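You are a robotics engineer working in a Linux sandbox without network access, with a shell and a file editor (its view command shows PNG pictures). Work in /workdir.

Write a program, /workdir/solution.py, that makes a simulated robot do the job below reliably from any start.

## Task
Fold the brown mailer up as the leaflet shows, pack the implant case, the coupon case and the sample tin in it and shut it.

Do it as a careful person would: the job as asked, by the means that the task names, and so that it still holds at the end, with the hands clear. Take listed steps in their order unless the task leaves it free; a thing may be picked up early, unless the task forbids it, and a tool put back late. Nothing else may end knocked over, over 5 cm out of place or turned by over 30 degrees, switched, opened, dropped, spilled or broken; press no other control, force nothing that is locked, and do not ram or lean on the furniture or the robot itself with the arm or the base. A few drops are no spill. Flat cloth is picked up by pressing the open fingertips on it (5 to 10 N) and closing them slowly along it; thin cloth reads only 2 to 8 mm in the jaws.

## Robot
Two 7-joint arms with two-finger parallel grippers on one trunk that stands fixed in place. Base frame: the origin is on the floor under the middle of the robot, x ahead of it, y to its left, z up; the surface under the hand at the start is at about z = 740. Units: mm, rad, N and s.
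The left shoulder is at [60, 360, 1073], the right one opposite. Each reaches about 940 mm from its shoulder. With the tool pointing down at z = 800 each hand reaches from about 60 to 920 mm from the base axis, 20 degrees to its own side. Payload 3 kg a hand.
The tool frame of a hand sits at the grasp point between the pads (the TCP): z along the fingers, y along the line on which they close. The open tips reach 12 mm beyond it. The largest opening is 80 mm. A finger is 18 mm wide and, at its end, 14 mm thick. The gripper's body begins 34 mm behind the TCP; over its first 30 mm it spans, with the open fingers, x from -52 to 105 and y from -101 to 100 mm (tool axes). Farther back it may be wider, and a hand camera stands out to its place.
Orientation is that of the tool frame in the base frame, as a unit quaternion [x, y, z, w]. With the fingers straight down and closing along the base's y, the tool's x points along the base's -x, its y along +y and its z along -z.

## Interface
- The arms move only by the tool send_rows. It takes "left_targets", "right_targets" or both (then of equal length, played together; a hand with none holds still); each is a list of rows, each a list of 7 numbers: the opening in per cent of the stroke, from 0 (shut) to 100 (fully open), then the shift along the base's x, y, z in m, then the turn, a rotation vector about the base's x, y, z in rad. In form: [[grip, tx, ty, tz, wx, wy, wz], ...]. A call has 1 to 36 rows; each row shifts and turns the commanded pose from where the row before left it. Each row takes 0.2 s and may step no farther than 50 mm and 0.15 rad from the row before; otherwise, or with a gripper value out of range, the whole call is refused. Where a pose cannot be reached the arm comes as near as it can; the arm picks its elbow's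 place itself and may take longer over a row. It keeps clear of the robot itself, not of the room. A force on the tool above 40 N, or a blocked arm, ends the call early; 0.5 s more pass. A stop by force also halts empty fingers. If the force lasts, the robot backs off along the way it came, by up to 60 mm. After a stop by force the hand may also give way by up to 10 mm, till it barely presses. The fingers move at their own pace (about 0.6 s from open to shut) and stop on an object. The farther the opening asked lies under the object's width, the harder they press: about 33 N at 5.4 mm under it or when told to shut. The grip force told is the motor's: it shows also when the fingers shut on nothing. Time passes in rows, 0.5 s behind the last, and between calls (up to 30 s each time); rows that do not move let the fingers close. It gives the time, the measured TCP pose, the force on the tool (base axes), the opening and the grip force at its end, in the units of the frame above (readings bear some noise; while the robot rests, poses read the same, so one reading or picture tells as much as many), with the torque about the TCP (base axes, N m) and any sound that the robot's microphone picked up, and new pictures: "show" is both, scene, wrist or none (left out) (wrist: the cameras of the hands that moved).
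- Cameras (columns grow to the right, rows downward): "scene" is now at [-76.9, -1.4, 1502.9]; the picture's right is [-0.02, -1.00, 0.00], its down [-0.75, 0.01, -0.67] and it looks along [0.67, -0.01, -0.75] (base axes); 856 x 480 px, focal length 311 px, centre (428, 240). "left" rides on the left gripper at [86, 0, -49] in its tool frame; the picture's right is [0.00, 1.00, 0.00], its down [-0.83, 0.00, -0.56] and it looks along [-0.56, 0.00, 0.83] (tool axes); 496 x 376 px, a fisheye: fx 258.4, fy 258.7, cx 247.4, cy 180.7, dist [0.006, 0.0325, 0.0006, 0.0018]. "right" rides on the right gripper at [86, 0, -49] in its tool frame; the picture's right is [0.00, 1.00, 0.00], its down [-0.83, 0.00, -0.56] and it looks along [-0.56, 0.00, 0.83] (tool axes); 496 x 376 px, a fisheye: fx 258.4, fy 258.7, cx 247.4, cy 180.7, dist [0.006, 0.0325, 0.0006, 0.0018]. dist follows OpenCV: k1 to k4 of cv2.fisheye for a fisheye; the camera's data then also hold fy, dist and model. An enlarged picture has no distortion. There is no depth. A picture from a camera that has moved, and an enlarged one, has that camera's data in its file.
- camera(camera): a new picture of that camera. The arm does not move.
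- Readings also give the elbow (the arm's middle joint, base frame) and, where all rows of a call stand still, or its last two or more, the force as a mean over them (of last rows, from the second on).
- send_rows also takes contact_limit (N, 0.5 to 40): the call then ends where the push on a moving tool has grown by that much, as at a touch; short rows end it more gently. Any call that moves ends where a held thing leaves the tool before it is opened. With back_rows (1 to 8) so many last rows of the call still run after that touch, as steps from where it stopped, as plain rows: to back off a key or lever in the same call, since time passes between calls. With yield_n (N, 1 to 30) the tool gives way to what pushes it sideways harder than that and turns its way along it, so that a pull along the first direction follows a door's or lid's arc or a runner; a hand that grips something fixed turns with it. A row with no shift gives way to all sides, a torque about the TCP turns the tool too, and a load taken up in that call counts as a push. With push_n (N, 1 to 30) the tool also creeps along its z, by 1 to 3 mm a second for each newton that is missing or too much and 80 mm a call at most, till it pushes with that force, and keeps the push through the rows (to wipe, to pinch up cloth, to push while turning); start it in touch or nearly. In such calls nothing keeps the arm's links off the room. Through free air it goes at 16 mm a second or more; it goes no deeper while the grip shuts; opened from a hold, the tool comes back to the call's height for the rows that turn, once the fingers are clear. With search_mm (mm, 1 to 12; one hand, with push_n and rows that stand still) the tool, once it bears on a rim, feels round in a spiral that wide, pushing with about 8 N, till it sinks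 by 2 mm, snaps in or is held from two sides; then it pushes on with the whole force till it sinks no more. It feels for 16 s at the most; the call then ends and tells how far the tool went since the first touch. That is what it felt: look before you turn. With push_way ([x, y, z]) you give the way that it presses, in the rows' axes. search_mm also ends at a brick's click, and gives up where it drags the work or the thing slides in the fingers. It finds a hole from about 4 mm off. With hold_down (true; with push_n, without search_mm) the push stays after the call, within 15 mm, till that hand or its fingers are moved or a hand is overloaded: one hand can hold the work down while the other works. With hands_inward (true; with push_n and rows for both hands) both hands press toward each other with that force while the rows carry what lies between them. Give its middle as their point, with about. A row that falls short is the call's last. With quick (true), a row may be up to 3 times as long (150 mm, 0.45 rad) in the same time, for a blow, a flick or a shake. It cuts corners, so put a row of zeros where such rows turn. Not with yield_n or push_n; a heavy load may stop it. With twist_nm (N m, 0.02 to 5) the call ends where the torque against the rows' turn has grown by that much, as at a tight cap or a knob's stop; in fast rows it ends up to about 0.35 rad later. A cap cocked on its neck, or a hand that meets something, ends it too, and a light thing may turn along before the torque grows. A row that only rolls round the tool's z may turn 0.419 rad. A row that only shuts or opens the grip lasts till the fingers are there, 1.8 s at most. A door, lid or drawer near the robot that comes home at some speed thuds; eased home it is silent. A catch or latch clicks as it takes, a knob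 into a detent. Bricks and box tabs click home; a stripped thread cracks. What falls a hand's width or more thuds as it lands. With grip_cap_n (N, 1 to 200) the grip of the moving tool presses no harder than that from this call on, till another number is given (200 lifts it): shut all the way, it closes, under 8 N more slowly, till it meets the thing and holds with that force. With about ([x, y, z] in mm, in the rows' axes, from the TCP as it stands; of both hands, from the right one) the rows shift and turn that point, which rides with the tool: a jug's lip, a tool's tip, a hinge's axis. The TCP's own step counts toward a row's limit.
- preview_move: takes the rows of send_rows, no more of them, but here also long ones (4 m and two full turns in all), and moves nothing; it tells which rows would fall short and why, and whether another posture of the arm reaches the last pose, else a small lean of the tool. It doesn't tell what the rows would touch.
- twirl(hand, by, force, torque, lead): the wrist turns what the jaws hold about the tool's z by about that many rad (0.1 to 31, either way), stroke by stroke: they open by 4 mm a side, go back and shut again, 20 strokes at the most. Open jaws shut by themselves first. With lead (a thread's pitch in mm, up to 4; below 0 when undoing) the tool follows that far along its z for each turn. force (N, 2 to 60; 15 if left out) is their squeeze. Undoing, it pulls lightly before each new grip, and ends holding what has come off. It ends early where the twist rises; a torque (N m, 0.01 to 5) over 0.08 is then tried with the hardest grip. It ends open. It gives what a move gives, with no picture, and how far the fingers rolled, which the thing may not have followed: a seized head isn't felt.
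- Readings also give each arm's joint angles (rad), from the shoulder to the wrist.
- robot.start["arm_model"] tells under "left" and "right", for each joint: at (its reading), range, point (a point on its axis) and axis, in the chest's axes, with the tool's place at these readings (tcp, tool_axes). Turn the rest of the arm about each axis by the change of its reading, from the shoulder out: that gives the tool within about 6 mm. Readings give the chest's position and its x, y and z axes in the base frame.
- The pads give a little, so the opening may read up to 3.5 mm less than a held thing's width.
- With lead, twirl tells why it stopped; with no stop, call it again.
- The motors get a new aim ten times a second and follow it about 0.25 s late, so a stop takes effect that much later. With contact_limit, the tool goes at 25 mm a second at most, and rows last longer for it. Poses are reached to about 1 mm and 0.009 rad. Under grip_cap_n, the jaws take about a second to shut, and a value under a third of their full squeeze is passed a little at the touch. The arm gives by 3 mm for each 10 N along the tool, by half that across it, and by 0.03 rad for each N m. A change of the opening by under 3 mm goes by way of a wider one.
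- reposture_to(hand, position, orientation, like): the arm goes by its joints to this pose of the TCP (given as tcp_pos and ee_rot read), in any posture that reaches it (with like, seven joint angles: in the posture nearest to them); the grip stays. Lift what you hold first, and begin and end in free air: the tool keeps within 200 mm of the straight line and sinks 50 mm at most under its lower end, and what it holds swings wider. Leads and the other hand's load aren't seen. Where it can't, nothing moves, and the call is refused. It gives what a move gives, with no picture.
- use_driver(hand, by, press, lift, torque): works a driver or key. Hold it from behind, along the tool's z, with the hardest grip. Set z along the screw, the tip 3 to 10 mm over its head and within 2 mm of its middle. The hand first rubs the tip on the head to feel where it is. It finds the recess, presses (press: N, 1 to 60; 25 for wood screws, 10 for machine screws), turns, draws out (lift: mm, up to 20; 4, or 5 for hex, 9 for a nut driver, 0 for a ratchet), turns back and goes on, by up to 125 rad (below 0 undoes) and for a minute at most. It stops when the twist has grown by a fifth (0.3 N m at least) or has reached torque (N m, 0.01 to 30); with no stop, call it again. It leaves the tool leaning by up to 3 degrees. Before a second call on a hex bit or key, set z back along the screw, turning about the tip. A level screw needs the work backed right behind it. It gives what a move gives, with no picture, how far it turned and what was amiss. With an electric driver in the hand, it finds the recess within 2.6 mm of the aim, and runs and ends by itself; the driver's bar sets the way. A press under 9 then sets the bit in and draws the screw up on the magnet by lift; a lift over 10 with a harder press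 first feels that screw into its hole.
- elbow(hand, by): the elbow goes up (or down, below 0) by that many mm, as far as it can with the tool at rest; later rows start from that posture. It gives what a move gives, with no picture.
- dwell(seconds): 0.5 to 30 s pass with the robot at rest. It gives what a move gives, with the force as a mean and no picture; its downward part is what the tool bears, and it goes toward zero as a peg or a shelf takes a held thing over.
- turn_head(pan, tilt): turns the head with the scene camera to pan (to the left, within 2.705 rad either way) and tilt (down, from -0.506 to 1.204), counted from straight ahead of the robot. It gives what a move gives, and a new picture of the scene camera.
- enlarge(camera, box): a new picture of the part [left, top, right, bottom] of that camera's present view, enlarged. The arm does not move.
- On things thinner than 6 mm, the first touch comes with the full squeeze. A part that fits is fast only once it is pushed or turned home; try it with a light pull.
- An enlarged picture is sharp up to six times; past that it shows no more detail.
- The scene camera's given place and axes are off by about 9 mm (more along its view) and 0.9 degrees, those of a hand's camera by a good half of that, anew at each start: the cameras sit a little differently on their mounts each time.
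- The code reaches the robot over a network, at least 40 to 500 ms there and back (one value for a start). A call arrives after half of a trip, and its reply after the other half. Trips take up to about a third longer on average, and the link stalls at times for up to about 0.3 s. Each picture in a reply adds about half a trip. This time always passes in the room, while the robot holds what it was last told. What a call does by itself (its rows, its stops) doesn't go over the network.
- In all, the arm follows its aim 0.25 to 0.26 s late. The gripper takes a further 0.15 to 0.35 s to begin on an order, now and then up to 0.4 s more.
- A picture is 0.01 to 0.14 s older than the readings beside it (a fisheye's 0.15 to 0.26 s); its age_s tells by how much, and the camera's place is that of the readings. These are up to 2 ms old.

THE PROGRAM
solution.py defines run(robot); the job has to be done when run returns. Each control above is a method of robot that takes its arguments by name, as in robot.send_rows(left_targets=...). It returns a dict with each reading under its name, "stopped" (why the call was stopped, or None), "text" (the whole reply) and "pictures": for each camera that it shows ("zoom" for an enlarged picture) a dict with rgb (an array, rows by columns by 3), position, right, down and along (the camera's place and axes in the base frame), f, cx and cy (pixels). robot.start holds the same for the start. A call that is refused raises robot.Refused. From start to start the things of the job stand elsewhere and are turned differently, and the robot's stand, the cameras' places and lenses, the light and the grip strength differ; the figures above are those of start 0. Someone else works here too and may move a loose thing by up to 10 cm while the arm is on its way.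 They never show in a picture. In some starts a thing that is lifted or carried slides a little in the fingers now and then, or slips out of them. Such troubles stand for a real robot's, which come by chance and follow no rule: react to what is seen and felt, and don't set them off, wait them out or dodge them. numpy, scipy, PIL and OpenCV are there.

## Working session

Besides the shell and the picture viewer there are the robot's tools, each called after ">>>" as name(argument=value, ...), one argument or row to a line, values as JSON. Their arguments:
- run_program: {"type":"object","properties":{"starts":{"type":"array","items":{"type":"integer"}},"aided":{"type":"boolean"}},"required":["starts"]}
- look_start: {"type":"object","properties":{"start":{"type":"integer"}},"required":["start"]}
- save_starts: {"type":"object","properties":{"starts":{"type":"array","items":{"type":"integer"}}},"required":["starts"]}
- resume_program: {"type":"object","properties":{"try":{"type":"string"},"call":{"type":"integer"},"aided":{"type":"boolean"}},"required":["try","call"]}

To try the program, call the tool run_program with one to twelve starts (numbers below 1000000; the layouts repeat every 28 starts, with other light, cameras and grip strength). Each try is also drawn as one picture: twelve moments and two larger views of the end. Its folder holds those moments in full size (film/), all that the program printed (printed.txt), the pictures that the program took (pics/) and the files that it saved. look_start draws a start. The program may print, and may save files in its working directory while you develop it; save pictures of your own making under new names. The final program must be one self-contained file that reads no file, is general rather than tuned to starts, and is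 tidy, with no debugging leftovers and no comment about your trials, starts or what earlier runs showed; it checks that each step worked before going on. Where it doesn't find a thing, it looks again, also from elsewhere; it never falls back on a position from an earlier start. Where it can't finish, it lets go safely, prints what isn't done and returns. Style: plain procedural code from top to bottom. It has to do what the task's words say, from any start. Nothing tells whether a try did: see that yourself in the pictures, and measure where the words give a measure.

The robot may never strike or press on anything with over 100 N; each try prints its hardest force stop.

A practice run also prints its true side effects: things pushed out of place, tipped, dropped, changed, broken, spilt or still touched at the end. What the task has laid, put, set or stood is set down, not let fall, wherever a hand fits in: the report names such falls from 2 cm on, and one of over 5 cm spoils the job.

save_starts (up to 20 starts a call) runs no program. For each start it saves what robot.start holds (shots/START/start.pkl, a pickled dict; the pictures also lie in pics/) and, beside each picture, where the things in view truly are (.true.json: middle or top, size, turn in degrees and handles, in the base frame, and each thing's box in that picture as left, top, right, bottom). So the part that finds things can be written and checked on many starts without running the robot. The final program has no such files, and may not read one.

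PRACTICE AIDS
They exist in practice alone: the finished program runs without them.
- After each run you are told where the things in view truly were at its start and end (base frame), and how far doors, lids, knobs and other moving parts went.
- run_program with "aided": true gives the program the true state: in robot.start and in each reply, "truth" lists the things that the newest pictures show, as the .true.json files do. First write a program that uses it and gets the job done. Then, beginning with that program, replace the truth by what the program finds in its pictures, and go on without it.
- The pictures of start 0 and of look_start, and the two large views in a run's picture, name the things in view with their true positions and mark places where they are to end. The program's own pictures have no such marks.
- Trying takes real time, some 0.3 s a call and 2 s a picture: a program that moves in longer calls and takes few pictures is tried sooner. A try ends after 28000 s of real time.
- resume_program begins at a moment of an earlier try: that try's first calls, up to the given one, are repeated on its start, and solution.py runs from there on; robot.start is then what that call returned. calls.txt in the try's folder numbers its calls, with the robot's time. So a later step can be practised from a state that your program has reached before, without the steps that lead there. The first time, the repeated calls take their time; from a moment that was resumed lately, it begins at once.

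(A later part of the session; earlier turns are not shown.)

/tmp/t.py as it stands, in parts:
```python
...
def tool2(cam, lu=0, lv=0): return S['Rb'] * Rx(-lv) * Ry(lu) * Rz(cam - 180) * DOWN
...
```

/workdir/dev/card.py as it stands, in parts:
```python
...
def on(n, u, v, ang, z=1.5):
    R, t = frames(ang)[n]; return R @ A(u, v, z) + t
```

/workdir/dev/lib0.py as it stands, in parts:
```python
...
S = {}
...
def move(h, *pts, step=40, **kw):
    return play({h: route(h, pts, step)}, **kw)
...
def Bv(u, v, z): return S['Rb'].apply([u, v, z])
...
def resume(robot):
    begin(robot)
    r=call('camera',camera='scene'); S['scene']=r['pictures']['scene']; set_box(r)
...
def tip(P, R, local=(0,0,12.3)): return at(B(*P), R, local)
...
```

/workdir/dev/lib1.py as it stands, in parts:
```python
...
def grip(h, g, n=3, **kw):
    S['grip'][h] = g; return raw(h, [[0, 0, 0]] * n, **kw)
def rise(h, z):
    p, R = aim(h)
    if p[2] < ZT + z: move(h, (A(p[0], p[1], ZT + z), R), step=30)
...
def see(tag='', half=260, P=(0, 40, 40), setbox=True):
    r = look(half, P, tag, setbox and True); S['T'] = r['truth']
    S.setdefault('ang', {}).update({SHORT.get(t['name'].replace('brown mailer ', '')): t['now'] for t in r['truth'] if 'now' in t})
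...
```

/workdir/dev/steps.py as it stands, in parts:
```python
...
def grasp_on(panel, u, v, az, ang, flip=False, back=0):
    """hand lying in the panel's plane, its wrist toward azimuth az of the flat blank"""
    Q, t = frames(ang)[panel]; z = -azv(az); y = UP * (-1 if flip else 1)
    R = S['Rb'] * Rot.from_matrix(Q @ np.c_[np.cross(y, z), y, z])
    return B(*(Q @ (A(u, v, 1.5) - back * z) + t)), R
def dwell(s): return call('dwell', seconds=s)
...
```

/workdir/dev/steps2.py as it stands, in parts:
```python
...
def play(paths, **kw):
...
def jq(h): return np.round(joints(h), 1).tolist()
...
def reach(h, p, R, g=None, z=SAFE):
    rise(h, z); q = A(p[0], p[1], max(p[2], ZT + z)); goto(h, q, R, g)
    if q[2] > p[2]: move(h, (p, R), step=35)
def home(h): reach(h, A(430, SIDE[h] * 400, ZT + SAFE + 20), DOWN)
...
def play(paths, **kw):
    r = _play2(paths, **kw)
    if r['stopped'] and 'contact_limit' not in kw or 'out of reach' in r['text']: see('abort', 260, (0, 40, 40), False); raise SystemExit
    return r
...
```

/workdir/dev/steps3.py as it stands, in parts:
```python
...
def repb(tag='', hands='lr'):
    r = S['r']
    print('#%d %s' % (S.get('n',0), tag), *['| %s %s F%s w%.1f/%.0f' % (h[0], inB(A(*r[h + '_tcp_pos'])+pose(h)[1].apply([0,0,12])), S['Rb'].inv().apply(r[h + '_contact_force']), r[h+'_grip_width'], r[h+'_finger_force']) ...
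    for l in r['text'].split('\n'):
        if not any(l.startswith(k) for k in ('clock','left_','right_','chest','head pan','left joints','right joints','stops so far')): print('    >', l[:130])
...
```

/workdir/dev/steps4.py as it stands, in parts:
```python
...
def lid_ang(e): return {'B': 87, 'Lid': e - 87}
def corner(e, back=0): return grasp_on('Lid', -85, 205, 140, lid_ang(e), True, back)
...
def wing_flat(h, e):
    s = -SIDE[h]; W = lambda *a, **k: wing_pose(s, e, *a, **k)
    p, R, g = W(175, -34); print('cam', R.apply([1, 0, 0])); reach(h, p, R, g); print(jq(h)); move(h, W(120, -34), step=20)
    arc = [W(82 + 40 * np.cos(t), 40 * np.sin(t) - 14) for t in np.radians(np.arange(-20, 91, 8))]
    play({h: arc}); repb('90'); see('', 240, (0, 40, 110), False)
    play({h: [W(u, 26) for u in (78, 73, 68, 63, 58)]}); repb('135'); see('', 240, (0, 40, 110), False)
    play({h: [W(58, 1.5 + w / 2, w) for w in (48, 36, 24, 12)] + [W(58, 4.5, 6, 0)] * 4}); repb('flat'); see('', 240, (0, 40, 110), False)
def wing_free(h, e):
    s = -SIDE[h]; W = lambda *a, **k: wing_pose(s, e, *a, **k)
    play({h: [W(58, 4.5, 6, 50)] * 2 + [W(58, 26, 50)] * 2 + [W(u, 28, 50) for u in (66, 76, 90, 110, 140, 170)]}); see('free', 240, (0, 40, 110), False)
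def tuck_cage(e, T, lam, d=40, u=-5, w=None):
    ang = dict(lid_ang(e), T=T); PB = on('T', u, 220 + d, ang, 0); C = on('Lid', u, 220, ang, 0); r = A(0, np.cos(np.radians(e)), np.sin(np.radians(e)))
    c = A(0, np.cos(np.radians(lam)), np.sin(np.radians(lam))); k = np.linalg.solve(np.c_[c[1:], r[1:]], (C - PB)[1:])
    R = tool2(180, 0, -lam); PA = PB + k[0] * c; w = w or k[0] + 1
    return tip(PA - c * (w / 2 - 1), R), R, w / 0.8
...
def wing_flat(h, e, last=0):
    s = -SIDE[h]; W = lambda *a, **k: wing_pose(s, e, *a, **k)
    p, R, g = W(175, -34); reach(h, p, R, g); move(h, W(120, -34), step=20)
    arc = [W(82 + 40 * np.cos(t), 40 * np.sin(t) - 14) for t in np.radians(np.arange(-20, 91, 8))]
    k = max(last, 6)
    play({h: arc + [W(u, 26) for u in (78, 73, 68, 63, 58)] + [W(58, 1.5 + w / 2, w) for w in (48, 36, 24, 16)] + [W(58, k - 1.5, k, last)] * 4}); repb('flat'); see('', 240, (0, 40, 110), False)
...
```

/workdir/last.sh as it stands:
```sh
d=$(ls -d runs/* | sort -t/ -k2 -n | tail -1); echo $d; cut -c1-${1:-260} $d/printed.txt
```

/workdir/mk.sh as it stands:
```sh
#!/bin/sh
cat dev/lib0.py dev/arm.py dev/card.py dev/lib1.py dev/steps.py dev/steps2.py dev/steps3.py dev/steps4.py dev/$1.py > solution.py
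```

>>> resume_program(
  try="083_start13",
  call=359,
  aided=true,
)

```text
start 13: the program ran to its end; ended at 689 s after 60 calls; force stops 0; side effects: none; picture: runs/084_start13/film.png
truly, at the start (base frame, mm): brown mailer middle [507.0, 42.0, 741.0], turned -115.0 degrees; implant case middle [521.0, 401.0, 749.0], turned -108.0 degrees; brown mailer inside top [511.0, 40.0, 743.0], turned -115.0 degrees; coupon case middle [466.0, -266.0, 748.0], turned -75.0 degrees; sample tin middle [633.0, -331.0, 749.0], turned -96.0 degrees; brown mailer left wall top middle [577.0, 193.0, 741.0], turned to -0.0 degrees (shut 90.0, open 0.0); brown mailer left inner wall middle [592.0, 226.0, 741.0], turned to -0.0 degrees (shut 90.0, open 0.0); brown mailer left outer wall middle [561.0, 158.0, 741.0], turned to -0.0 degrees (shut 90.0, open 0.0); brown mailer left back ear middle [631.0, 109.0, 741.0], turned to 0.0 degrees (shut 90.0, open 0.0); brown mailer left front ear middle [478.0, 180.0, 741.0], turned to -0.0 degrees (shut 90.0, open 0.0); brown mailer left lid wing middle [706.0, 68.0, 741.0], turned to 0.0 degrees (shut 90.0, open 0.0); brown mailer right lid wing middle [616.0, -127.0, 741.0], turned to 0.0 degrees (shut 90.0, open 0.0); brown mailer back wall middle [585.0, 6.0, 741.0], turned to -0.0 degrees (shut 90.0, open 0.0); brown mailer front wall middle [429.0, 78.0, 741.0], turned to 0.0 degrees (shut 90.0, open 0.0); brown mailer lid middle [662.0, -30.0, 741.0], turned to -0.0 degrees (shut 90.0, open 0.0); brown mailer right back ear middle [536.0, -96.0, 741.0], turned to 0.0 degrees (shut 90.0, open 0.0)
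truly, at the end (base frame, mm): brown mailer middle [474.0, 10.0, 741.0], turned -90.0 degrees; implant case middle [475.0, 35.0, 752.0], turned -180.0 degrees; coupon case middle [476.0, -19.0, 751.0], turned 0.0 degrees; brown mailer left wall top middle [475.0, 100.0, 810.0], turned to 93.2 degrees (shut 90.0, open 0.0); brown mailer left front ear middle [443.0, 100.0, 777.0], turned to 89.4 degrees (shut 90.0, open 0.0); brown mailer left outer wall middle [475.0, 104.0, 776.0], turned to 89.6 degrees (shut 90.0, open 0.0); brown mailer right wall top middle [474.0, -80.0, 810.0], turned to 93.0 degrees (shut 90.0, open 0.0); brown mailer left lid wing middle [477.0, 92.0, 784.0], turned to 89.1 degrees (shut 90.0, open 0.0); brown mailer left inner wall middle [475.0, 96.0, 776.0], turned to 86.2 degrees (shut 90.0, open 0.0); brown mailer right outer wall middle [474.0, -84.0, 776.0], turned to 89.6 degrees (shut 90.0, open 0.0); brown mailer right front ear middle [442.0, -80.0, 777.0], turned to 89.5 degrees (shut 90.0, open 0.0); brown mailer right inner wall middle [474.0, -76.0, 777.0], turned to 86.4 degrees (shut 90.0, open 0.0); brown mailer right back ear middle [502.0, -80.0, 774.0], turned to 89.5 degrees (shut 90.0, open 0.0); brown mailer right lid wing middle [476.0, -66.0, 785.0], turned to 103.2 degrees (shut 90.0, open 0.0); brown mailer lid middle [475.0, 10.0, 809.0], turned to 90.5 degrees (shut 90.0, open 0.0); brown mailer tuck flap middle [426.0, 10.0, 777.0], turned to 88.8 degrees (shut 90.0, open 0.0)
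truly, parts that move: brown mailer left wall top turns from 90 (shut) to 0 (open) degrees: -0 at the start, -0 to 94.3 on the way, 93.2 at the end; brown mailer left inner wall turns from 90 (shut) to 0 (open) degrees: -0 at the start, -0 to 97.1 on the way, 86.2 at the end; brown mailer left outer wall turns from 90 (shut) to 0 (open) degrees: -0 at the start, -0 to 90.4 on the way, 89.6 at the end; brown mailer left back ear turns from 90 (shut) to 0 (open) degrees: 0 at the start, 0 to 90 on the way, 89.5 at the end; brown mailer left front ear turns from 90 (shut) to 0 (open) degrees: -0 at the start, -0 to 90 on the way, 89.4 at the end; brown mailer left lid wing turns from 90 (shut) to 0 (open) degrees: 0 at the start, -0.5 to 160 on the way, 89.1 at the end; brown mailer right lid wing turns from 90 (shut) to 0 (open) degrees: 0 at the start, 0 to 172 on the way, 103.2 at the end; brown mailer back wall turns from 90 (shut) to 0 (open) degrees: -0 at the start, -0 to 91.1 on the way, 90.8 at the end
.2] F[-0.5  1.9 -1.4] w2.8/42 | r [ 58.2  52.7 130.6] F[ 0.8 -2.1 -0.1] w5.0/42
     #14 ang: wR=172 Lid=2 tR=94 T=1 tL=94 eRB=89 iR=85 oR=90 B=87 eLB=89 box [0. 0. 2.] yaw -91 tilt 0
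#22 flat | l [-59.1  52.2 130.4] F[-1.   3.3 -0.5] w12.6/2 | r [ 58.2  52.5 130.6] F[ 1.4 -2.4  0.4] w4.8/42
     #23 ang: wR=172 wL=160 Lid=2 tL=94 tR=94 T=1 eLB=89 eRB=89 iL=85 oL=90 iR=85 box [-1.  0.  2.] yaw -91 tilt 0
    free #25 ang: wR=172 Lid=2 tR=94 T=1 wL=86 eRB=89 iR=85 oR=90 tL=94 B=87 eRF=90 box [-2.  3.  2.] yaw -92 tilt 0
#30 tuck | l [ -5.1  38.  150.3] F[-1.5  1.9  3.7] w41.9/3 | r [ 58.5  53.6 130.3] F[ 0.5 -0.7 -0.4] w4.7/42
     #31 ang: T=118 wR=172 Lid=3 tR=94 wL=86 eRB=89 iR=85 oR=90 B=87 tL=94 eRF=90 box [-1.  3.  2.] yaw -92 tilt 0
    free #33 ang: T=118 Lid=4 wR=127 wL=86 tR=94 B=87 tL=94 eRB=89 oR=90 iR=85 eLB=89 box [-1.  3.  1.] yaw -92 tilt 0
#35 unbent | l [ -5.1  37.2 149.4] F[-0.7 -1.9  3.9] w41.3/2 | r [135.6  36.6 127. ] F[ 0.8 -0.  -0.6] w80.0/0
     #36 ang: T=118 Lid=4 wR=127 tR=94 wL=86 eRB=89 oR=90 iR=85 eRF=90 B=87 tL=94 box [-1.  3.  1.] yaw -92 tilt 0
    free #39 ang: T=118 Lid=4 tR=94 wR=127 wL=86 eRF=90 oR=90 iR=85 eRB=89 B=87 tL=94 box [-1.  3.  1.] yaw -92 tilt 0
#41 110 | l [ -6.1  12.6 135.4] F[ 0.6 -1.2  3. ] w43.1/2
     #42 ang: T=114 Lid=25 wL=86 wR=103 tL=94 B=87 tR=94 F=86 iL=85 oL=90 eLB=89 box [-1.  4.  1.] yaw -92 tilt 0
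#43 134 | l [ -5.2  -7.4 108.3] F[-0.  -0.6  1.1] w49.0/1
     #44 ang: T=109 Lid=49 wL=88 wR=103 F=86 tL=94 tR=94 B=87 iL=85 eLF=89 oL=90 box [-1.  5.  1.] yaw -91 tilt 0
#45 150 | l [ -6.3 -15.9  94. ] F[ 0.4 -2.1  3.2] w48.9/2
     #46 ang: T=109 Lid=61 F=86 wL=89 wR=103 tL=94 B=89 tR=94 iL=86 eLF=89 oL=90 box [-1.  5.  1.] yaw -91 tilt 0
#47 159 | l [ -5.4 -24.7  90.6] F[ 0.1 -0.7  1.1] w39.7/3
     #48 ang: T=105 Lid=66 F=86 wL=89 wR=103 tL=93 tR=93 B=91 eLF=89 iL=86 oL=90 box [-1.  3.  1.] yaw -91 tilt 0
#49 177 | l [ -4.5 -59.3  77.3] F[0.2 0.1 4. ] w79.6/0
     #50 ang: Lid=83 T=94 F=84 wR=103 wL=89 tL=93 B=91 eLF=89 tR=93 iL=86 eRF=90 box [ -1. -24.   1.] yaw -90 tilt 0
#51 pressed | l [ -4.8 -59.1  70.3] F[-1.4 -2.7  4.8] w79.4/0
     #52 ang: Lid=91 T=88 F=84 tL=93 wL=89 wR=103 eLF=89 B=91 tR=93 iL=86 eRF=90 box [ -1. -24.   1.] yaw -90 tilt 0
    free #54 ang: Lid=90 tR=93 tL=93 T=89 F=84 oR=90 eRF=90 iR=86 wR=103 wL=89 eRB=90 box [ -1. -24.   1.] yaw -90 tilt 0
    end #60 ang: tL=93 eLF=89 oL=90 tR=93 wL=89 iL=86 eLB=90 oR=90 eRF=90 iR=86 eRB=90 box [ -1. -24.   1.] yaw -90 tilt 0
[]
```

```bash
cd /workdir
cat >> dev/steps4.py <<'E'
def tuck_side(e, T, back=0, w=0, lift=0):
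    p, R = grasp_on('T', 66, 262, 8, dict(lid_ang(e), T=T), True, back); return p + (0, 0, lift), R, w / 0.8
def lid_shut(h, top=122):
    for es in ((94, 98, 102, 106, 110), (114, 118, 122, 126, 130, 134), (138, 142, 146, 150)):
        play({h: [tuck_cage(e, top + (112 - top) * (e - 90) / 55, (e - 90) / 3, 44 - max(0, e - 138) * 0.8) for e in es]}); repb(str(es[-1]), h[0]); see('', 240, (0, 0, 80), False)
    def P(e, lam, w=48):
        R = tool2(180, 0, -lam); return tip(on('Lid', -5, 186, lid_ang(e), 0), R, (0, (w / 2 - 1) * np.sign(R.apply([0, 1, 0]) @ Bv(0, 1, 0)), 12.3)), R, w / 0.8
    play({h: [P(e, l) for e, l in ((153, 19), (156, 17), (159, 14), (162, 11), (165, 8), (168, 5), (171, 2), (174, -1), (177, -4))]}); repb('177', h[0]); see('', 240, (0, 0, 80), False)
    play({h: [P(180, -4), P(182, -4)]}); repb('pressed', h[0]); see('', 240, (0, 0, 80), False); rise(h, 200); see('free', 240, (0, 0, 80), False)
E
cat > dev/e52.py <<'E'
def run(robot):
    resume(robot); S['grip']={'left':77.5,'right':75}
    reach('left', *corner(37, 110), 100); move('left', corner(37), step=20); grip('left', 0, 5); repb('pinched')
    play({'left': [corner(e) for e in np.linspace(40, 90, 14)]}); repb('up'); see('', 240, (0, 40, 110), True)
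    wing_flat('right', 90, 10.5); wing_free('right', 90)
    print(tuck_side(90, 0)[1].apply([1, 0, 0]))
    move('right', tuck_side(90, 0, 90, 40), tuck_side(90, 0, 0, 40), step=20); grip('right', 0, 4); repb('tuck pinched')
    grip('left', 60, 3); move('left', corner(90, 90), step=20)
    wing_flat('left', 90, 10.5); wing_free('left', 90)
    play({'right': [tuck_side(90, T) for T in np.linspace(5, 90, 14)]}); repb('rolled'); print(jq('right')); see('', 240, (0, 40, 110), False)
    p, R, g = tuck_cage(90, 92, -15, 44, w=60); reach('left', p + (0, 0, 50), R, g); move('left', (p, R), step=10); move('left', tuck_cage(90, 92, -15, 44), step=5); repb('caged'); see('', 240, (0, 40, 110), False)
    play({'right': [tuck_side(90, 90, 0, 14)] * 3 + [tuck_side(90, 90, 0, 14, 3)] + [tuck_side(90, 90, b, 14, 3) for b in (10, 20, 35, 60, 90)]}); see('', 240, (0, 40, 110), False)
    play({'left': [tuck_cage(90, T, l, 44) for T, l in ((97, -12), (102, -9), (107, -6), (112, -3), (117, 0), (122, 0))]}); repb('122'); see('', 240, (0, 40, 110), False)
    lid_shut('left'); home('left'); home('right'); dwell(10); see('end', 200, (0, 0, 40), False)
E
./mk.sh e52
```

```text
(no output)
```

>>> resume_program(
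  try="083_start13",
  call=359,
  aided=true,
)

```text
start 13: the program ran to its end; ended at 687 s after 60 calls; force stops 0; side effects: none; picture: runs/085_start13/film.png
truly, at the start (base frame, mm): brown mailer middle [507.0, 42.0, 741.0], turned -115.0 degrees; implant case middle [521.0, 401.0, 749.0], turned -108.0 degrees; brown mailer inside top [511.0, 40.0, 743.0], turned -115.0 degrees; coupon case middle [466.0, -266.0, 748.0], turned -75.0 degrees; sample tin middle [633.0, -331.0, 749.0], turned -96.0 degrees; brown mailer left wall top middle [577.0, 193.0, 741.0], turned to -0.0 degrees (shut 90.0, open 0.0); brown mailer left inner wall middle [592.0, 226.0, 741.0], turned to -0.0 degrees (shut 90.0, open 0.0); brown mailer left outer wall middle [561.0, 158.0, 741.0], turned to -0.0 degrees (shut 90.0, open 0.0); brown mailer left back ear middle [631.0, 109.0, 741.0], turned to 0.0 degrees (shut 90.0, open 0.0); brown mailer left front ear middle [478.0, 180.0, 741.0], turned to -0.0 degrees (shut 90.0, open 0.0); brown mailer left lid wing middle [706.0, 68.0, 741.0], turned to 0.0 degrees (shut 90.0, open 0.0); brown mailer right lid wing middle [616.0, -127.0, 741.0], turned to 0.0 degrees (shut 90.0, open 0.0); brown mailer back wall middle [585.0, 6.0, 741.0], turned to -0.0 degrees (shut 90.0, open 0.0); brown mailer front wall middle [429.0, 78.0, 741.0], turned to 0.0 degrees (shut 90.0, open 0.0); brown mailer lid middle [662.0, -30.0, 741.0], turned to -0.0 degrees (shut 90.0, open 0.0); brown mailer right back ear middle [536.0, -96.0, 741.0], turned to 0.0 degrees (shut 90.0, open 0.0)
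truly, at the end (base frame, mm): brown mailer middle [675.0, 2.0, 793.0], turned -84.0 degrees; implant case middle [609.0, 21.0, 770.0], turned 4.0 degrees; coupon case middle [663.0, -28.0, 776.0], turned 8.0 degrees; sample tin middle [591.0, 8.0, 752.0], turned -80.0 degrees; brown mailer right lid wing middle [570.0, -91.0, 826.0], turned to 89.3 degrees (shut 90.0, open 0.0); brown mailer left lid wing middle [553.0, 71.0, 826.0], turned to 91.7 degrees (shut 90.0, open 0.0); brown mailer left wall top middle [597.0, 85.0, 797.0], turned to 93.8 degrees (shut 90.0, open 0.0); brown mailer right wall top middle [615.0, -95.0, 797.0], turned to 93.8 degrees (shut 90.0, open 0.0); brown mailer tuck flap middle [480.0, -18.0, 843.0], turned to 8.6 degrees (shut 90.0, open 0.0); brown mailer right back ear middle [651.0, -91.0, 826.0], turned to 89.4 degrees (shut 90.0, open 0.0); brown mailer left outer wall middle [631.0, 92.0, 795.0], turned to 89.6 degrees (shut 90.0, open 0.0); brown mailer left inner wall middle [631.0, 85.0, 795.0], turned to 85.5 degrees (shut 90.0, open 0.0); brown mailer right outer wall middle [650.0, -94.0, 795.0], turned to 89.6 degrees (shut 90.0, open 0.0); brown mailer right inner wall middle [649.0, -87.0, 795.0], turned to 85.6 degrees (shut 90.0, open 0.0); brown mailer lid middle [560.0, -10.0, 851.0], turned to 10.6 degrees (shut 90.0, open 0.0); brown mailer left front ear middle [630.0, 88.0, 764.0], turned to 89.4 degrees (shut 90.0, open 0.0)
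truly, parts that move: brown mailer left wall top turns from 90 (shut) to 0 (open) degrees: -0 at the start, -0 to 94.3 on the way, 93.8 at the end; brown mailer left inner wall turns from 90 (shut) to 0 (open) degrees: -0 at the start, -0 to 85.5 on the way, 85.5 at the end; brown mailer left outer wall turns from 90 (shut) to 0 (open) degrees: -0 at the start, -0 to 89.6 on the way, 89.6 at the end; brown mailer left back ear turns from 90 (shut) to 0 (open) degrees: 0 at the start, 0 to 89.4 on the way, 89.4 at the end; brown mailer left front ear turns from 90 (shut) to 0 (open) degrees: -0 at the start, -0 to 89.4 on the way, 89.4 at the end; brown mailer left lid wing turns from 90 (shut) to 0 (open) degrees: 0 at the start, -0.9 to 170.7 on the way, 91.7 at the end; brown mailer right lid wing turns from 90 (shut) to 0 (open) degrees: 0 at the start, 0 to 164.1 on the way, 89.3 at the end; brown mailer back wall turns from 90 (shut) to 0 (open) degrees: -0 at the start, -0 to 87.5 on the way, 85.1 at the end
-90 tilt 0
[0.  0.1 1. ]
#18 tuck pinched | l [-74.9  56.5 146.9] F[-0.7  1.2  0.4] w2.8/42 | r [ 53.5  56.8 210.9] F[-0.6 -1.6  1.2] w2.4/42
#26 flat | l [-59.4  52.2 129.2] F[-0.1  0.3 -0.3] w6.9/2 | r [ 53.7  56.8 210.8] F[ 0.4 -0.8 -0.4] w2.6/42
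     #27 ang: wL=164 T=3 tL=94 wR=90 eLB=89 iL=85 oL=90 B=88 eLF=89 tR=94 box [-0. -2.  1.] yaw -90 tilt 0
    free #29 ang: T=3 wR=90 wL=92 tL=94 eLB=89 oL=90 iL=85 tR=94 eLF=89 eRB=89 box [-0. -3.  2.] yaw -90 tilt 0
#30 rolled | l [-173.2   50.   130.7] F[0.4 0.3 0.2] w49.9/0 | r [ 54.3  16.1 170.3] F[-0.5 -0.1 -0.1] w2.7/42
[-0.7, 0.7, 1.0, 2.4, 1.7, 1.0, -1.4]
     #31 ang: T=22 wR=90 Lid=9 wL=92 tL=94 tR=94 oL=90 eLB=89 iL=85 eLF=89 eRB=89 iR=86 box [  2. 184.  47.] yaw -90 tilt 63
#37 caged | l [ -4.2  34.6 169.2] F[-1.5 -3.3 16. ] w47.7/0 | r [ 54.9  16.2 167.5] F[ 0.   2.7 -9.1] w2.8/42
     #38 ang: T=13 Lid=16 wR=90 wL=92 tR=94 tL=94 B=85 eRB=89 iR=86 oR=90 eLB=89 eRF=89 box [  8. 188.  51.] yaw -90 tilt 63
     #40 ang: Lid=5 T=7 wL=92 wR=89 B=85 tL=94 eLB=89 iL=86 oL=90 tR=94 eRB=89 eLF=89 box [  6. 178.  53.] yaw -84 tilt 87
#41 122 | l [ -5.5  36.4 148.8] F[ 0.6 -0.4  0.6] w40.5/0 | r [143.3   3.9 174.1] F[-0.3 -0.6  0.1] w13.5/0
     #42 ang: Lid=5 T=7 wL=92 wR=89 B=85 tL=94 eLB=89 iL=86 oL=90 tR=94 eRB=89 eLF=89 box [  6. 178.  53.] yaw -84 tilt 87
#43 110 | l [ -5.2  11.8 134.5] F[-0.7 -0.6 -0.4] w43.4/0
     #44 ang: T=7 Lid=5 wL=92 wR=89 B=85 tL=94 eLB=89 iL=86 oL=90 tR=94 eRB=89 eLF=89 box [  6. 178.  53.] yaw -84 tilt 87
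#45 134 | l [ -5.9  -8.4 107.2] F[ 0.4 -0.   0.3] w49.3/0
     #46 ang: T=8 Lid=12 wL=92 wR=89 tL=94 B=85 eLB=89 tR=94 iL=86 oL=90 eRB=89 eLF=89 box [  6. 178.  53.] yaw -84 tilt 87
#47 150 | l [ -6.1 -16.   93.7] F[-0.8 -0.3  0.7] w45.4/0
     #48 ang: T=8 Lid=18 wL=92 wR=89 tL=94 B=85 eLB=89 tR=94 iL=86 oL=90 eRB=89 eLF=89 box [  6. 178.  53.] yaw -84 tilt 87
#49 177 | l [ -5.6 -32.7  77.7] F[-0.2  0.5  1.2] w48.5/0
     #50 ang: T=9 Lid=27 wL=92 wR=89 tL=94 tR=94 B=85 eRB=89 eLB=89 iL=86 oL=90 eLF=89 box [  6. 173.  59.] yaw -84 tilt 92
#51 pressed | l [ -5.5 -33.2  73.1] F[-0.5  0.1  1.2] w48.4/0
     #52 ang: T=9 Lid=28 wL=92 wR=89 tL=94 tR=94 B=85 eRB=89 eLB=89 iL=86 oL=90 eLF=89 box [  7. 171.  60.] yaw -84 tilt 93
    free #54 ang: T=9 wR=89 Lid=11 wL=92 tR=94 eRB=89 B=85 oR=90 iR=86 tL=94 eLB=89 eRF=89 box [  6. 178.  53.] yaw -84 tilt 87
    end #60 ang: wR=89 wL=92 eLB=89 tL=94 tR=94 T=9 eRB=89 oL=90 iL=86 oR=90 iR=86 Lid=11 box [  6. 178.  53.] yaw -84 tilt 87
```

```bash
cd /workdir; ./last.sh 170 | sed -n 4,12p
```

```text
     #8 ang: Lid=3 T=1 tL=94 eLB=89 iL=85 oL=90 B=87 eLF=89 F=86 box [-1. -0.  2.] yaw -90 tilt 0
#13 flat | l [-74.7  56.6 146.9] F[0.4 1.1 0.8] w2.8/42 | r [ 58.2  51.8 131.3] F[-0.  -1.4 -0.5] w10.5/1
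     #14 ang: wR=164 Lid=2 tR=94 T=1 tL=94 eRB=89 iR=85 oR=90 B=87 eLB=89 box [0. 1. 1.] yaw -90 tilt 0
    free #16 ang: Lid=2 T=1 tL=94 wR=90 eLB=89 tR=94 iL=85 oL=90 eRB=89 oR=90 box [0. 1. 2.] yaw -90 tilt 0
[0.  0.1 1. ]
#18 tuck pinched | l [-74.9  56.5 146.9] F[-0.7  1.2  0.4] w2.8/42 | r [ 53.5  56.8 210.9] F[-0.6 -1.6  1.2] w2.4/42
#26 flat | l [-59.4  52.2 129.2] F[-0.1  0.3 -0.3] w6.9/2 | r [ 53.7  56.8 210.8] F[ 0.4 -0.8 -0.4] w2.6/42
     #27 ang: wL=164 T=3 tL=94 wR=90 eLB=89 iL=85 oL=90 B=88 eLF=89 tR=94 box [-0. -2.  1.] yaw -90 tilt 0
    free #29 ang: T=3 wR=90 wL=92 tL=94 eLB=89 oL=90 iL=85 tR=94 eLF=89 eRB=89 box [-0. -3.  2.] yaw -90 tilt 0
```

```bash
cd /workdir; python3 - <<'E'
s=open('dev/e52.py').read()
s=s.replace("""wing_flat('left', 90, 10.5); wing_free('left', 90)
    play({'right': [tuck_side(90, T) for T in np.linspace(5, 90, 14)]}); repb('rolled'); print(jq('right')); see('', 240, (0, 40, 110), False)""",
"""wing_flat('left', 90, 10.5)
    play({'right': [tuck_side(90, T) for T in list(np.linspace(5, 96, 15)) + [92, 88]]}); repb('rolled'); print(jq('right')); see('', 240, (0, 40, 110), False); wing_free('left', 90)""")
s=s.replace("tuck_side(90, 90, 0, 14","tuck_side(90, 88, 0, 14").replace("tuck_side(90, 90, b","tuck_side(90, 88, b").replace("tuck_cage(90, 92,","tuck_cage(90, 87,")
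open('dev/e52.py','w').write(s)
E
./mk.sh e52
```

```text
(no output)
```

>>> resume_program(
  try="083_start13",
  call=359,
  aided=true,
)

```text
start 13: the program ran to its end; ended at 687 s after 60 calls; force stops 0; side effects: none; picture: runs/086_start13/film.png
truly, at the start (base frame, mm): brown mailer middle [507.0, 42.0, 741.0], turned -115.0 degrees; implant case middle [521.0, 401.0, 749.0], turned -108.0 degrees; brown mailer inside top [511.0, 40.0, 743.0], turned -115.0 degrees; coupon case middle [466.0, -266.0, 748.0], turned -75.0 degrees; sample tin middle [633.0, -331.0, 749.0], turned -96.0 degrees; brown mailer left wall top middle [577.0, 193.0, 741.0], turned to -0.0 degrees (shut 90.0, open 0.0); brown mailer left inner wall middle [592.0, 226.0, 741.0], turned to -0.0 degrees (shut 90.0, open 0.0); brown mailer left outer wall middle [561.0, 158.0, 741.0], turned to -0.0 degrees (shut 90.0, open 0.0); brown mailer left back ear middle [631.0, 109.0, 741.0], turned to 0.0 degrees (shut 90.0, open 0.0); brown mailer left front ear middle [478.0, 180.0, 741.0], turned to -0.0 degrees (shut 90.0, open 0.0); brown mailer left lid wing middle [706.0, 68.0, 741.0], turned to 0.0 degrees (shut 90.0, open 0.0); brown mailer right lid wing middle [616.0, -127.0, 741.0], turned to 0.0 degrees (shut 90.0, open 0.0); brown mailer back wall middle [585.0, 6.0, 741.0], turned to -0.0 degrees (shut 90.0, open 0.0); brown mailer front wall middle [429.0, 78.0, 741.0], turned to 0.0 degrees (shut 90.0, open 0.0); brown mailer lid middle [662.0, -30.0, 741.0], turned to -0.0 degrees (shut 90.0, open 0.0); brown mailer right back ear middle [536.0, -96.0, 741.0], turned to 0.0 degrees (shut 90.0, open 0.0)
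truly, at the end (base frame, mm): brown mailer middle [528.0, 7.0, 741.0], turned -90.0 degrees; implant case middle [527.0, 31.0, 752.0], turned -179.0 degrees; brown mailer inside top [532.0, 7.0, 743.0], turned -90.0 degrees; coupon case middle [528.0, -22.0, 751.0], turned 0.0 degrees; sample tin middle [526.0, 24.0, 770.0], turned -95.0 degrees; brown mailer left lid wing middle [527.0, 87.0, 830.0], turned to 94.6 degrees (shut 90.0, open 0.0); brown mailer left wall top middle [529.0, 97.0, 810.0], turned to 93.0 degrees (shut 90.0, open 0.0); brown mailer right lid wing middle [526.0, -76.0, 830.0], turned to 89.1 degrees (shut 90.0, open 0.0); brown mailer left front ear middle [497.0, 97.0, 776.0], turned to 89.4 degrees (shut 90.0, open 0.0); brown mailer right wall top middle [528.0, -83.0, 810.0], turned to 93.0 degrees (shut 90.0, open 0.0); brown mailer left outer wall middle [529.0, 100.0, 776.0], turned to 89.6 degrees (shut 90.0, open 0.0); brown mailer left inner wall middle [529.0, 93.0, 777.0], turned to 86.4 degrees (shut 90.0, open 0.0); brown mailer right front ear middle [497.0, -83.0, 776.0], turned to 89.4 degrees (shut 90.0, open 0.0); brown mailer right outer wall middle [528.0, -87.0, 776.0], turned to 89.6 degrees (shut 90.0, open 0.0); brown mailer right inner wall middle [528.0, -80.0, 777.0], turned to 86.4 degrees (shut 90.0, open 0.0); brown mailer right back ear middle [556.0, -83.0, 774.0], turned to 89.5 degrees (shut 90.0, open 0.0)
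truly, parts that move: brown mailer left wall top turns from 90 (shut) to 0 (open) degrees: -0 at the start, -0 to 94.3 on the way, 93 at the end; brown mailer left inner wall turns from 90 (shut) to 0 (open) degrees: -0 at the start, -0 to 86.4 on the way, 86.4 at the end; brown mailer left outer wall turns from 90 (shut) to 0 (open) degrees: -0 at the start, -0 to 89.6 on the way, 89.6 at the end; brown mailer left back ear turns from 90 (shut) to 0 (open) degrees: 0 at the start, 0 to 89.5 on the way, 89.5 at the end; brown mailer left front ear turns from 90 (shut) to 0 (open) degrees: -0 at the start, -0 to 89.4 on the way, 89.4 at the end; brown mailer left lid wing turns from 90 (shut) to 0 (open) degrees: 0 at the start, -1.2 to 164.9 on the way, 94.6 at the end; brown mailer right lid wing turns from 90 (shut) to 0 (open) degrees: 0 at the start, 0 to 164.7 on the way, 89.1 at the end; brown mailer back wall turns from 90 (shut) to 0 (open) degrees: -0 at the start, -0 to 91.1 on the way, 91.1 at the end
 tilt 0
    free #16 ang: wL=-1 Lid=3 T=1 wR=89 tL=94 tR=94 eLB=89 iL=85 oL=90 eRB=89 oR=90 box [1. 1. 2.] yaw -90 tilt 0
[0.  0.1 1. ]
#18 tuck pinched | l [-74.   55.7 147.2] F[-0.6  1.3 -0.5] w2.8/42 | r [ 53.2  56.3 210.3] F[-0.2 -2.6 -0.6] w2.3/42
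#26 flat | l [-59.5  52.  129.4] F[-0.5 -1.  -0.3] w10.4/2 | r [ 53.6  57.  210.7] F[ 1.3 -0.5 -1.1] w2.7/42
     #27 ang: wL=162 T=2 tL=94 wR=89 eLB=89 iL=85 oL=90 B=87 eLF=89 tR=94 box [ 2. -1.  2.] yaw -90 tilt 0
#28 rolled | l [-59.2  52.7 129.2] F[-0.9  2.5 -0.9] w10.5/2 | r [ 54.7  14.1 171.8] F[-0.9 -1.   0.8] w2.6/42
[-0.7, 0.7, 0.9, 2.4, 1.7, 1.0, -1.3]
     #29 ang: wL=165 wR=89 T=81 Lid=8 tL=94 eLB=89 tR=94 iL=85 oL=90 B=87 eLF=89 box [3. 9. 2.] yaw -89 tilt 0
    free #31 ang: wR=89 T=80 Lid=10 tR=94 wL=95 tL=94 eLB=89 iR=85 oL=90 oR=90 eRF=90 box [ 3. 13.  2.] yaw -89 tilt 0
#37 caged | l [ -5.4  33.5 167.2] F[0.  0.3 0.6] w47.6/0 | r [ 55.   14.4 171.5] F[ 0.4 -0.  -0.2] w2.7/42
     #38 ang: T=77 Lid=12 wR=89 wL=95 tR=94 iR=85 tL=94 oR=90 eRF=90 eRB=89 B=87 box [ 3. 17.  2.] yaw -89 tilt 1
     #40 ang: T=73 Lid=14 wL=95 wR=89 tR=94 tL=94 B=87 oR=90 eRF=90 iR=85 eRB=89 box [ 3. 17.  1.] yaw -89 tilt 0
#41 122 | l [ -5.2  36.2 149.5] F[ 1.5 -0.9  1.6] w40.7/2 | r [142.8   3.7 175.9] F[-0.9  0.5  1.1] w13.7/0
     #42 ang: T=91 Lid=27 wL=95 wR=89 tL=94 tR=94 B=86 F=86 iL=86 oL=90 eLB=89 box [ 3. 31.  1.] yaw -90 tilt 0
#43 110 | l [ -5.1  11.5 134.9] F[ 0.8 -1.2  1. ] w43.4/0
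     #44 ang: T=73 Lid=45 wL=95 wR=89 tL=94 F=86 tR=94 B=86 iL=86 eLF=89 oL=90 box [ 2. 32.  1.] yaw -90 tilt 0
#45 134 | l [ -5.4  -8.5 108.1] F[-0.5 -1.   1.4] w50.0/0
     #46 ang: T=61 Lid=64 F=86 wL=95 tL=94 wR=89 tR=94 eLF=89 iL=86 oL=90 B=86 box [ 2. 32.  1.] yaw -90 tilt 0
#47 150 | l [ -5.6 -15.5  93.9] F[-0.5  0.1  0.5] w45.3/0
     #48 ang: T=57 Lid=71 F=86 wL=95 tL=94 eLF=89 wR=89 tR=93 iL=86 eRF=89 oL=90 box [ 2. 32.  1.] yaw -90 tilt 0
#49 177 | l [ -5.5 -32.3  79.7] F[-1.4  1.8  5.1] w48.2/0
     #50 ang: T=34 F=86 Lid=85 eLF=89 wL=95 tL=93 iL=86 eRF=89 wR=89 tR=93 oL=90 box [ 2. 32.  1.] yaw -90 tilt 0
#51 pressed | l [ -5.5 -32.3  77.3] F[-3.3  0.2 12.3] w48.1/0
     #52 ang: T=20 F=86 Lid=87 eLF=89 wL=95 tL=93 iL=86 eRF=89 wR=89 tR=93 oL=90 box [ 2. 32.  1.] yaw -90 tilt 0
    free #54 ang: T=38 wR=89 Lid=41 tR=93 wL=95 eRF=89 oR=90 iR=86 F=86 eRB=90 tL=93 box [ 2. 30.  1.] yaw -90 tilt 0
    end #60 ang: wL=95 tL=93 wR=89 eLF=89 tR=93 oL=90 iL=86 eRF=89 oR=90 eLB=90 iR=86 box [ 2. 30.  1.] yaw -90 tilt 0
```

```bash
cd /workdir; ./last.sh 170 | sed -n 4,14p
```

```text
     #8 ang: Lid=3 T=1 tL=94 eLB=89 iL=85 oL=90 B=87 eLF=89 F=86 box [-2.  1.  2.] yaw -90 tilt 0
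#13 flat | l [-73.7  55.4 147.1] F[ 1.  -0.  -0.7] w2.8/42 | r [ 58.4  52.  130.7] F[0.8 0.8 0.9] w10.6/2
     #14 ang: wR=165 wL=-1 Lid=3 tR=94 T=1 tL=94 eRB=89 iR=85 oR=90 B=87 eLB=89 box [1. 1. 2.] yaw -90 tilt 0
    free #16 ang: wL=-1 Lid=3 T=1 wR=89 tL=94 tR=94 eLB=89 iL=85 oL=90 eRB=89 oR=90 box [1. 1. 2.] yaw -90 tilt 0
[0.  0.1 1. ]
#18 tuck pinched | l [-74.   55.7 147.2] F[-0.6  1.3 -0.5] w2.8/42 | r [ 53.2  56.3 210.3] F[-0.2 -2.6 -0.6] w2.3/42
#26 flat | l [-59.5  52.  129.4] F[-0.5 -1.  -0.3] w10.4/2 | r [ 53.6  57.  210.7] F[ 1.3 -0.5 -1.1] w2.7/42
     #27 ang: wL=162 T=2 tL=94 wR=89 eLB=89 iL=85 oL=90 B=87 eLF=89 tR=94 box [ 2. -1.  2.] yaw -90 tilt 0
#28 rolled | l [-59.2  52.7 129.2] F[-0.9  2.5 -0.9] w10.5/2 | r [ 54.7  14.1 171.8] F[-0.9 -1.   0.8] w2.6/42
[-0.7, 0.7, 0.9, 2.4, 1.7, 1.0, -1.3]
     #29 ang: wL=165 wR=89 T=81 Lid=8 tL=94 eLB=89 tR=94 iL=85 oL=90 B=87 eLF=89 box [3. 9. 2.] yaw -89 tilt 0
```

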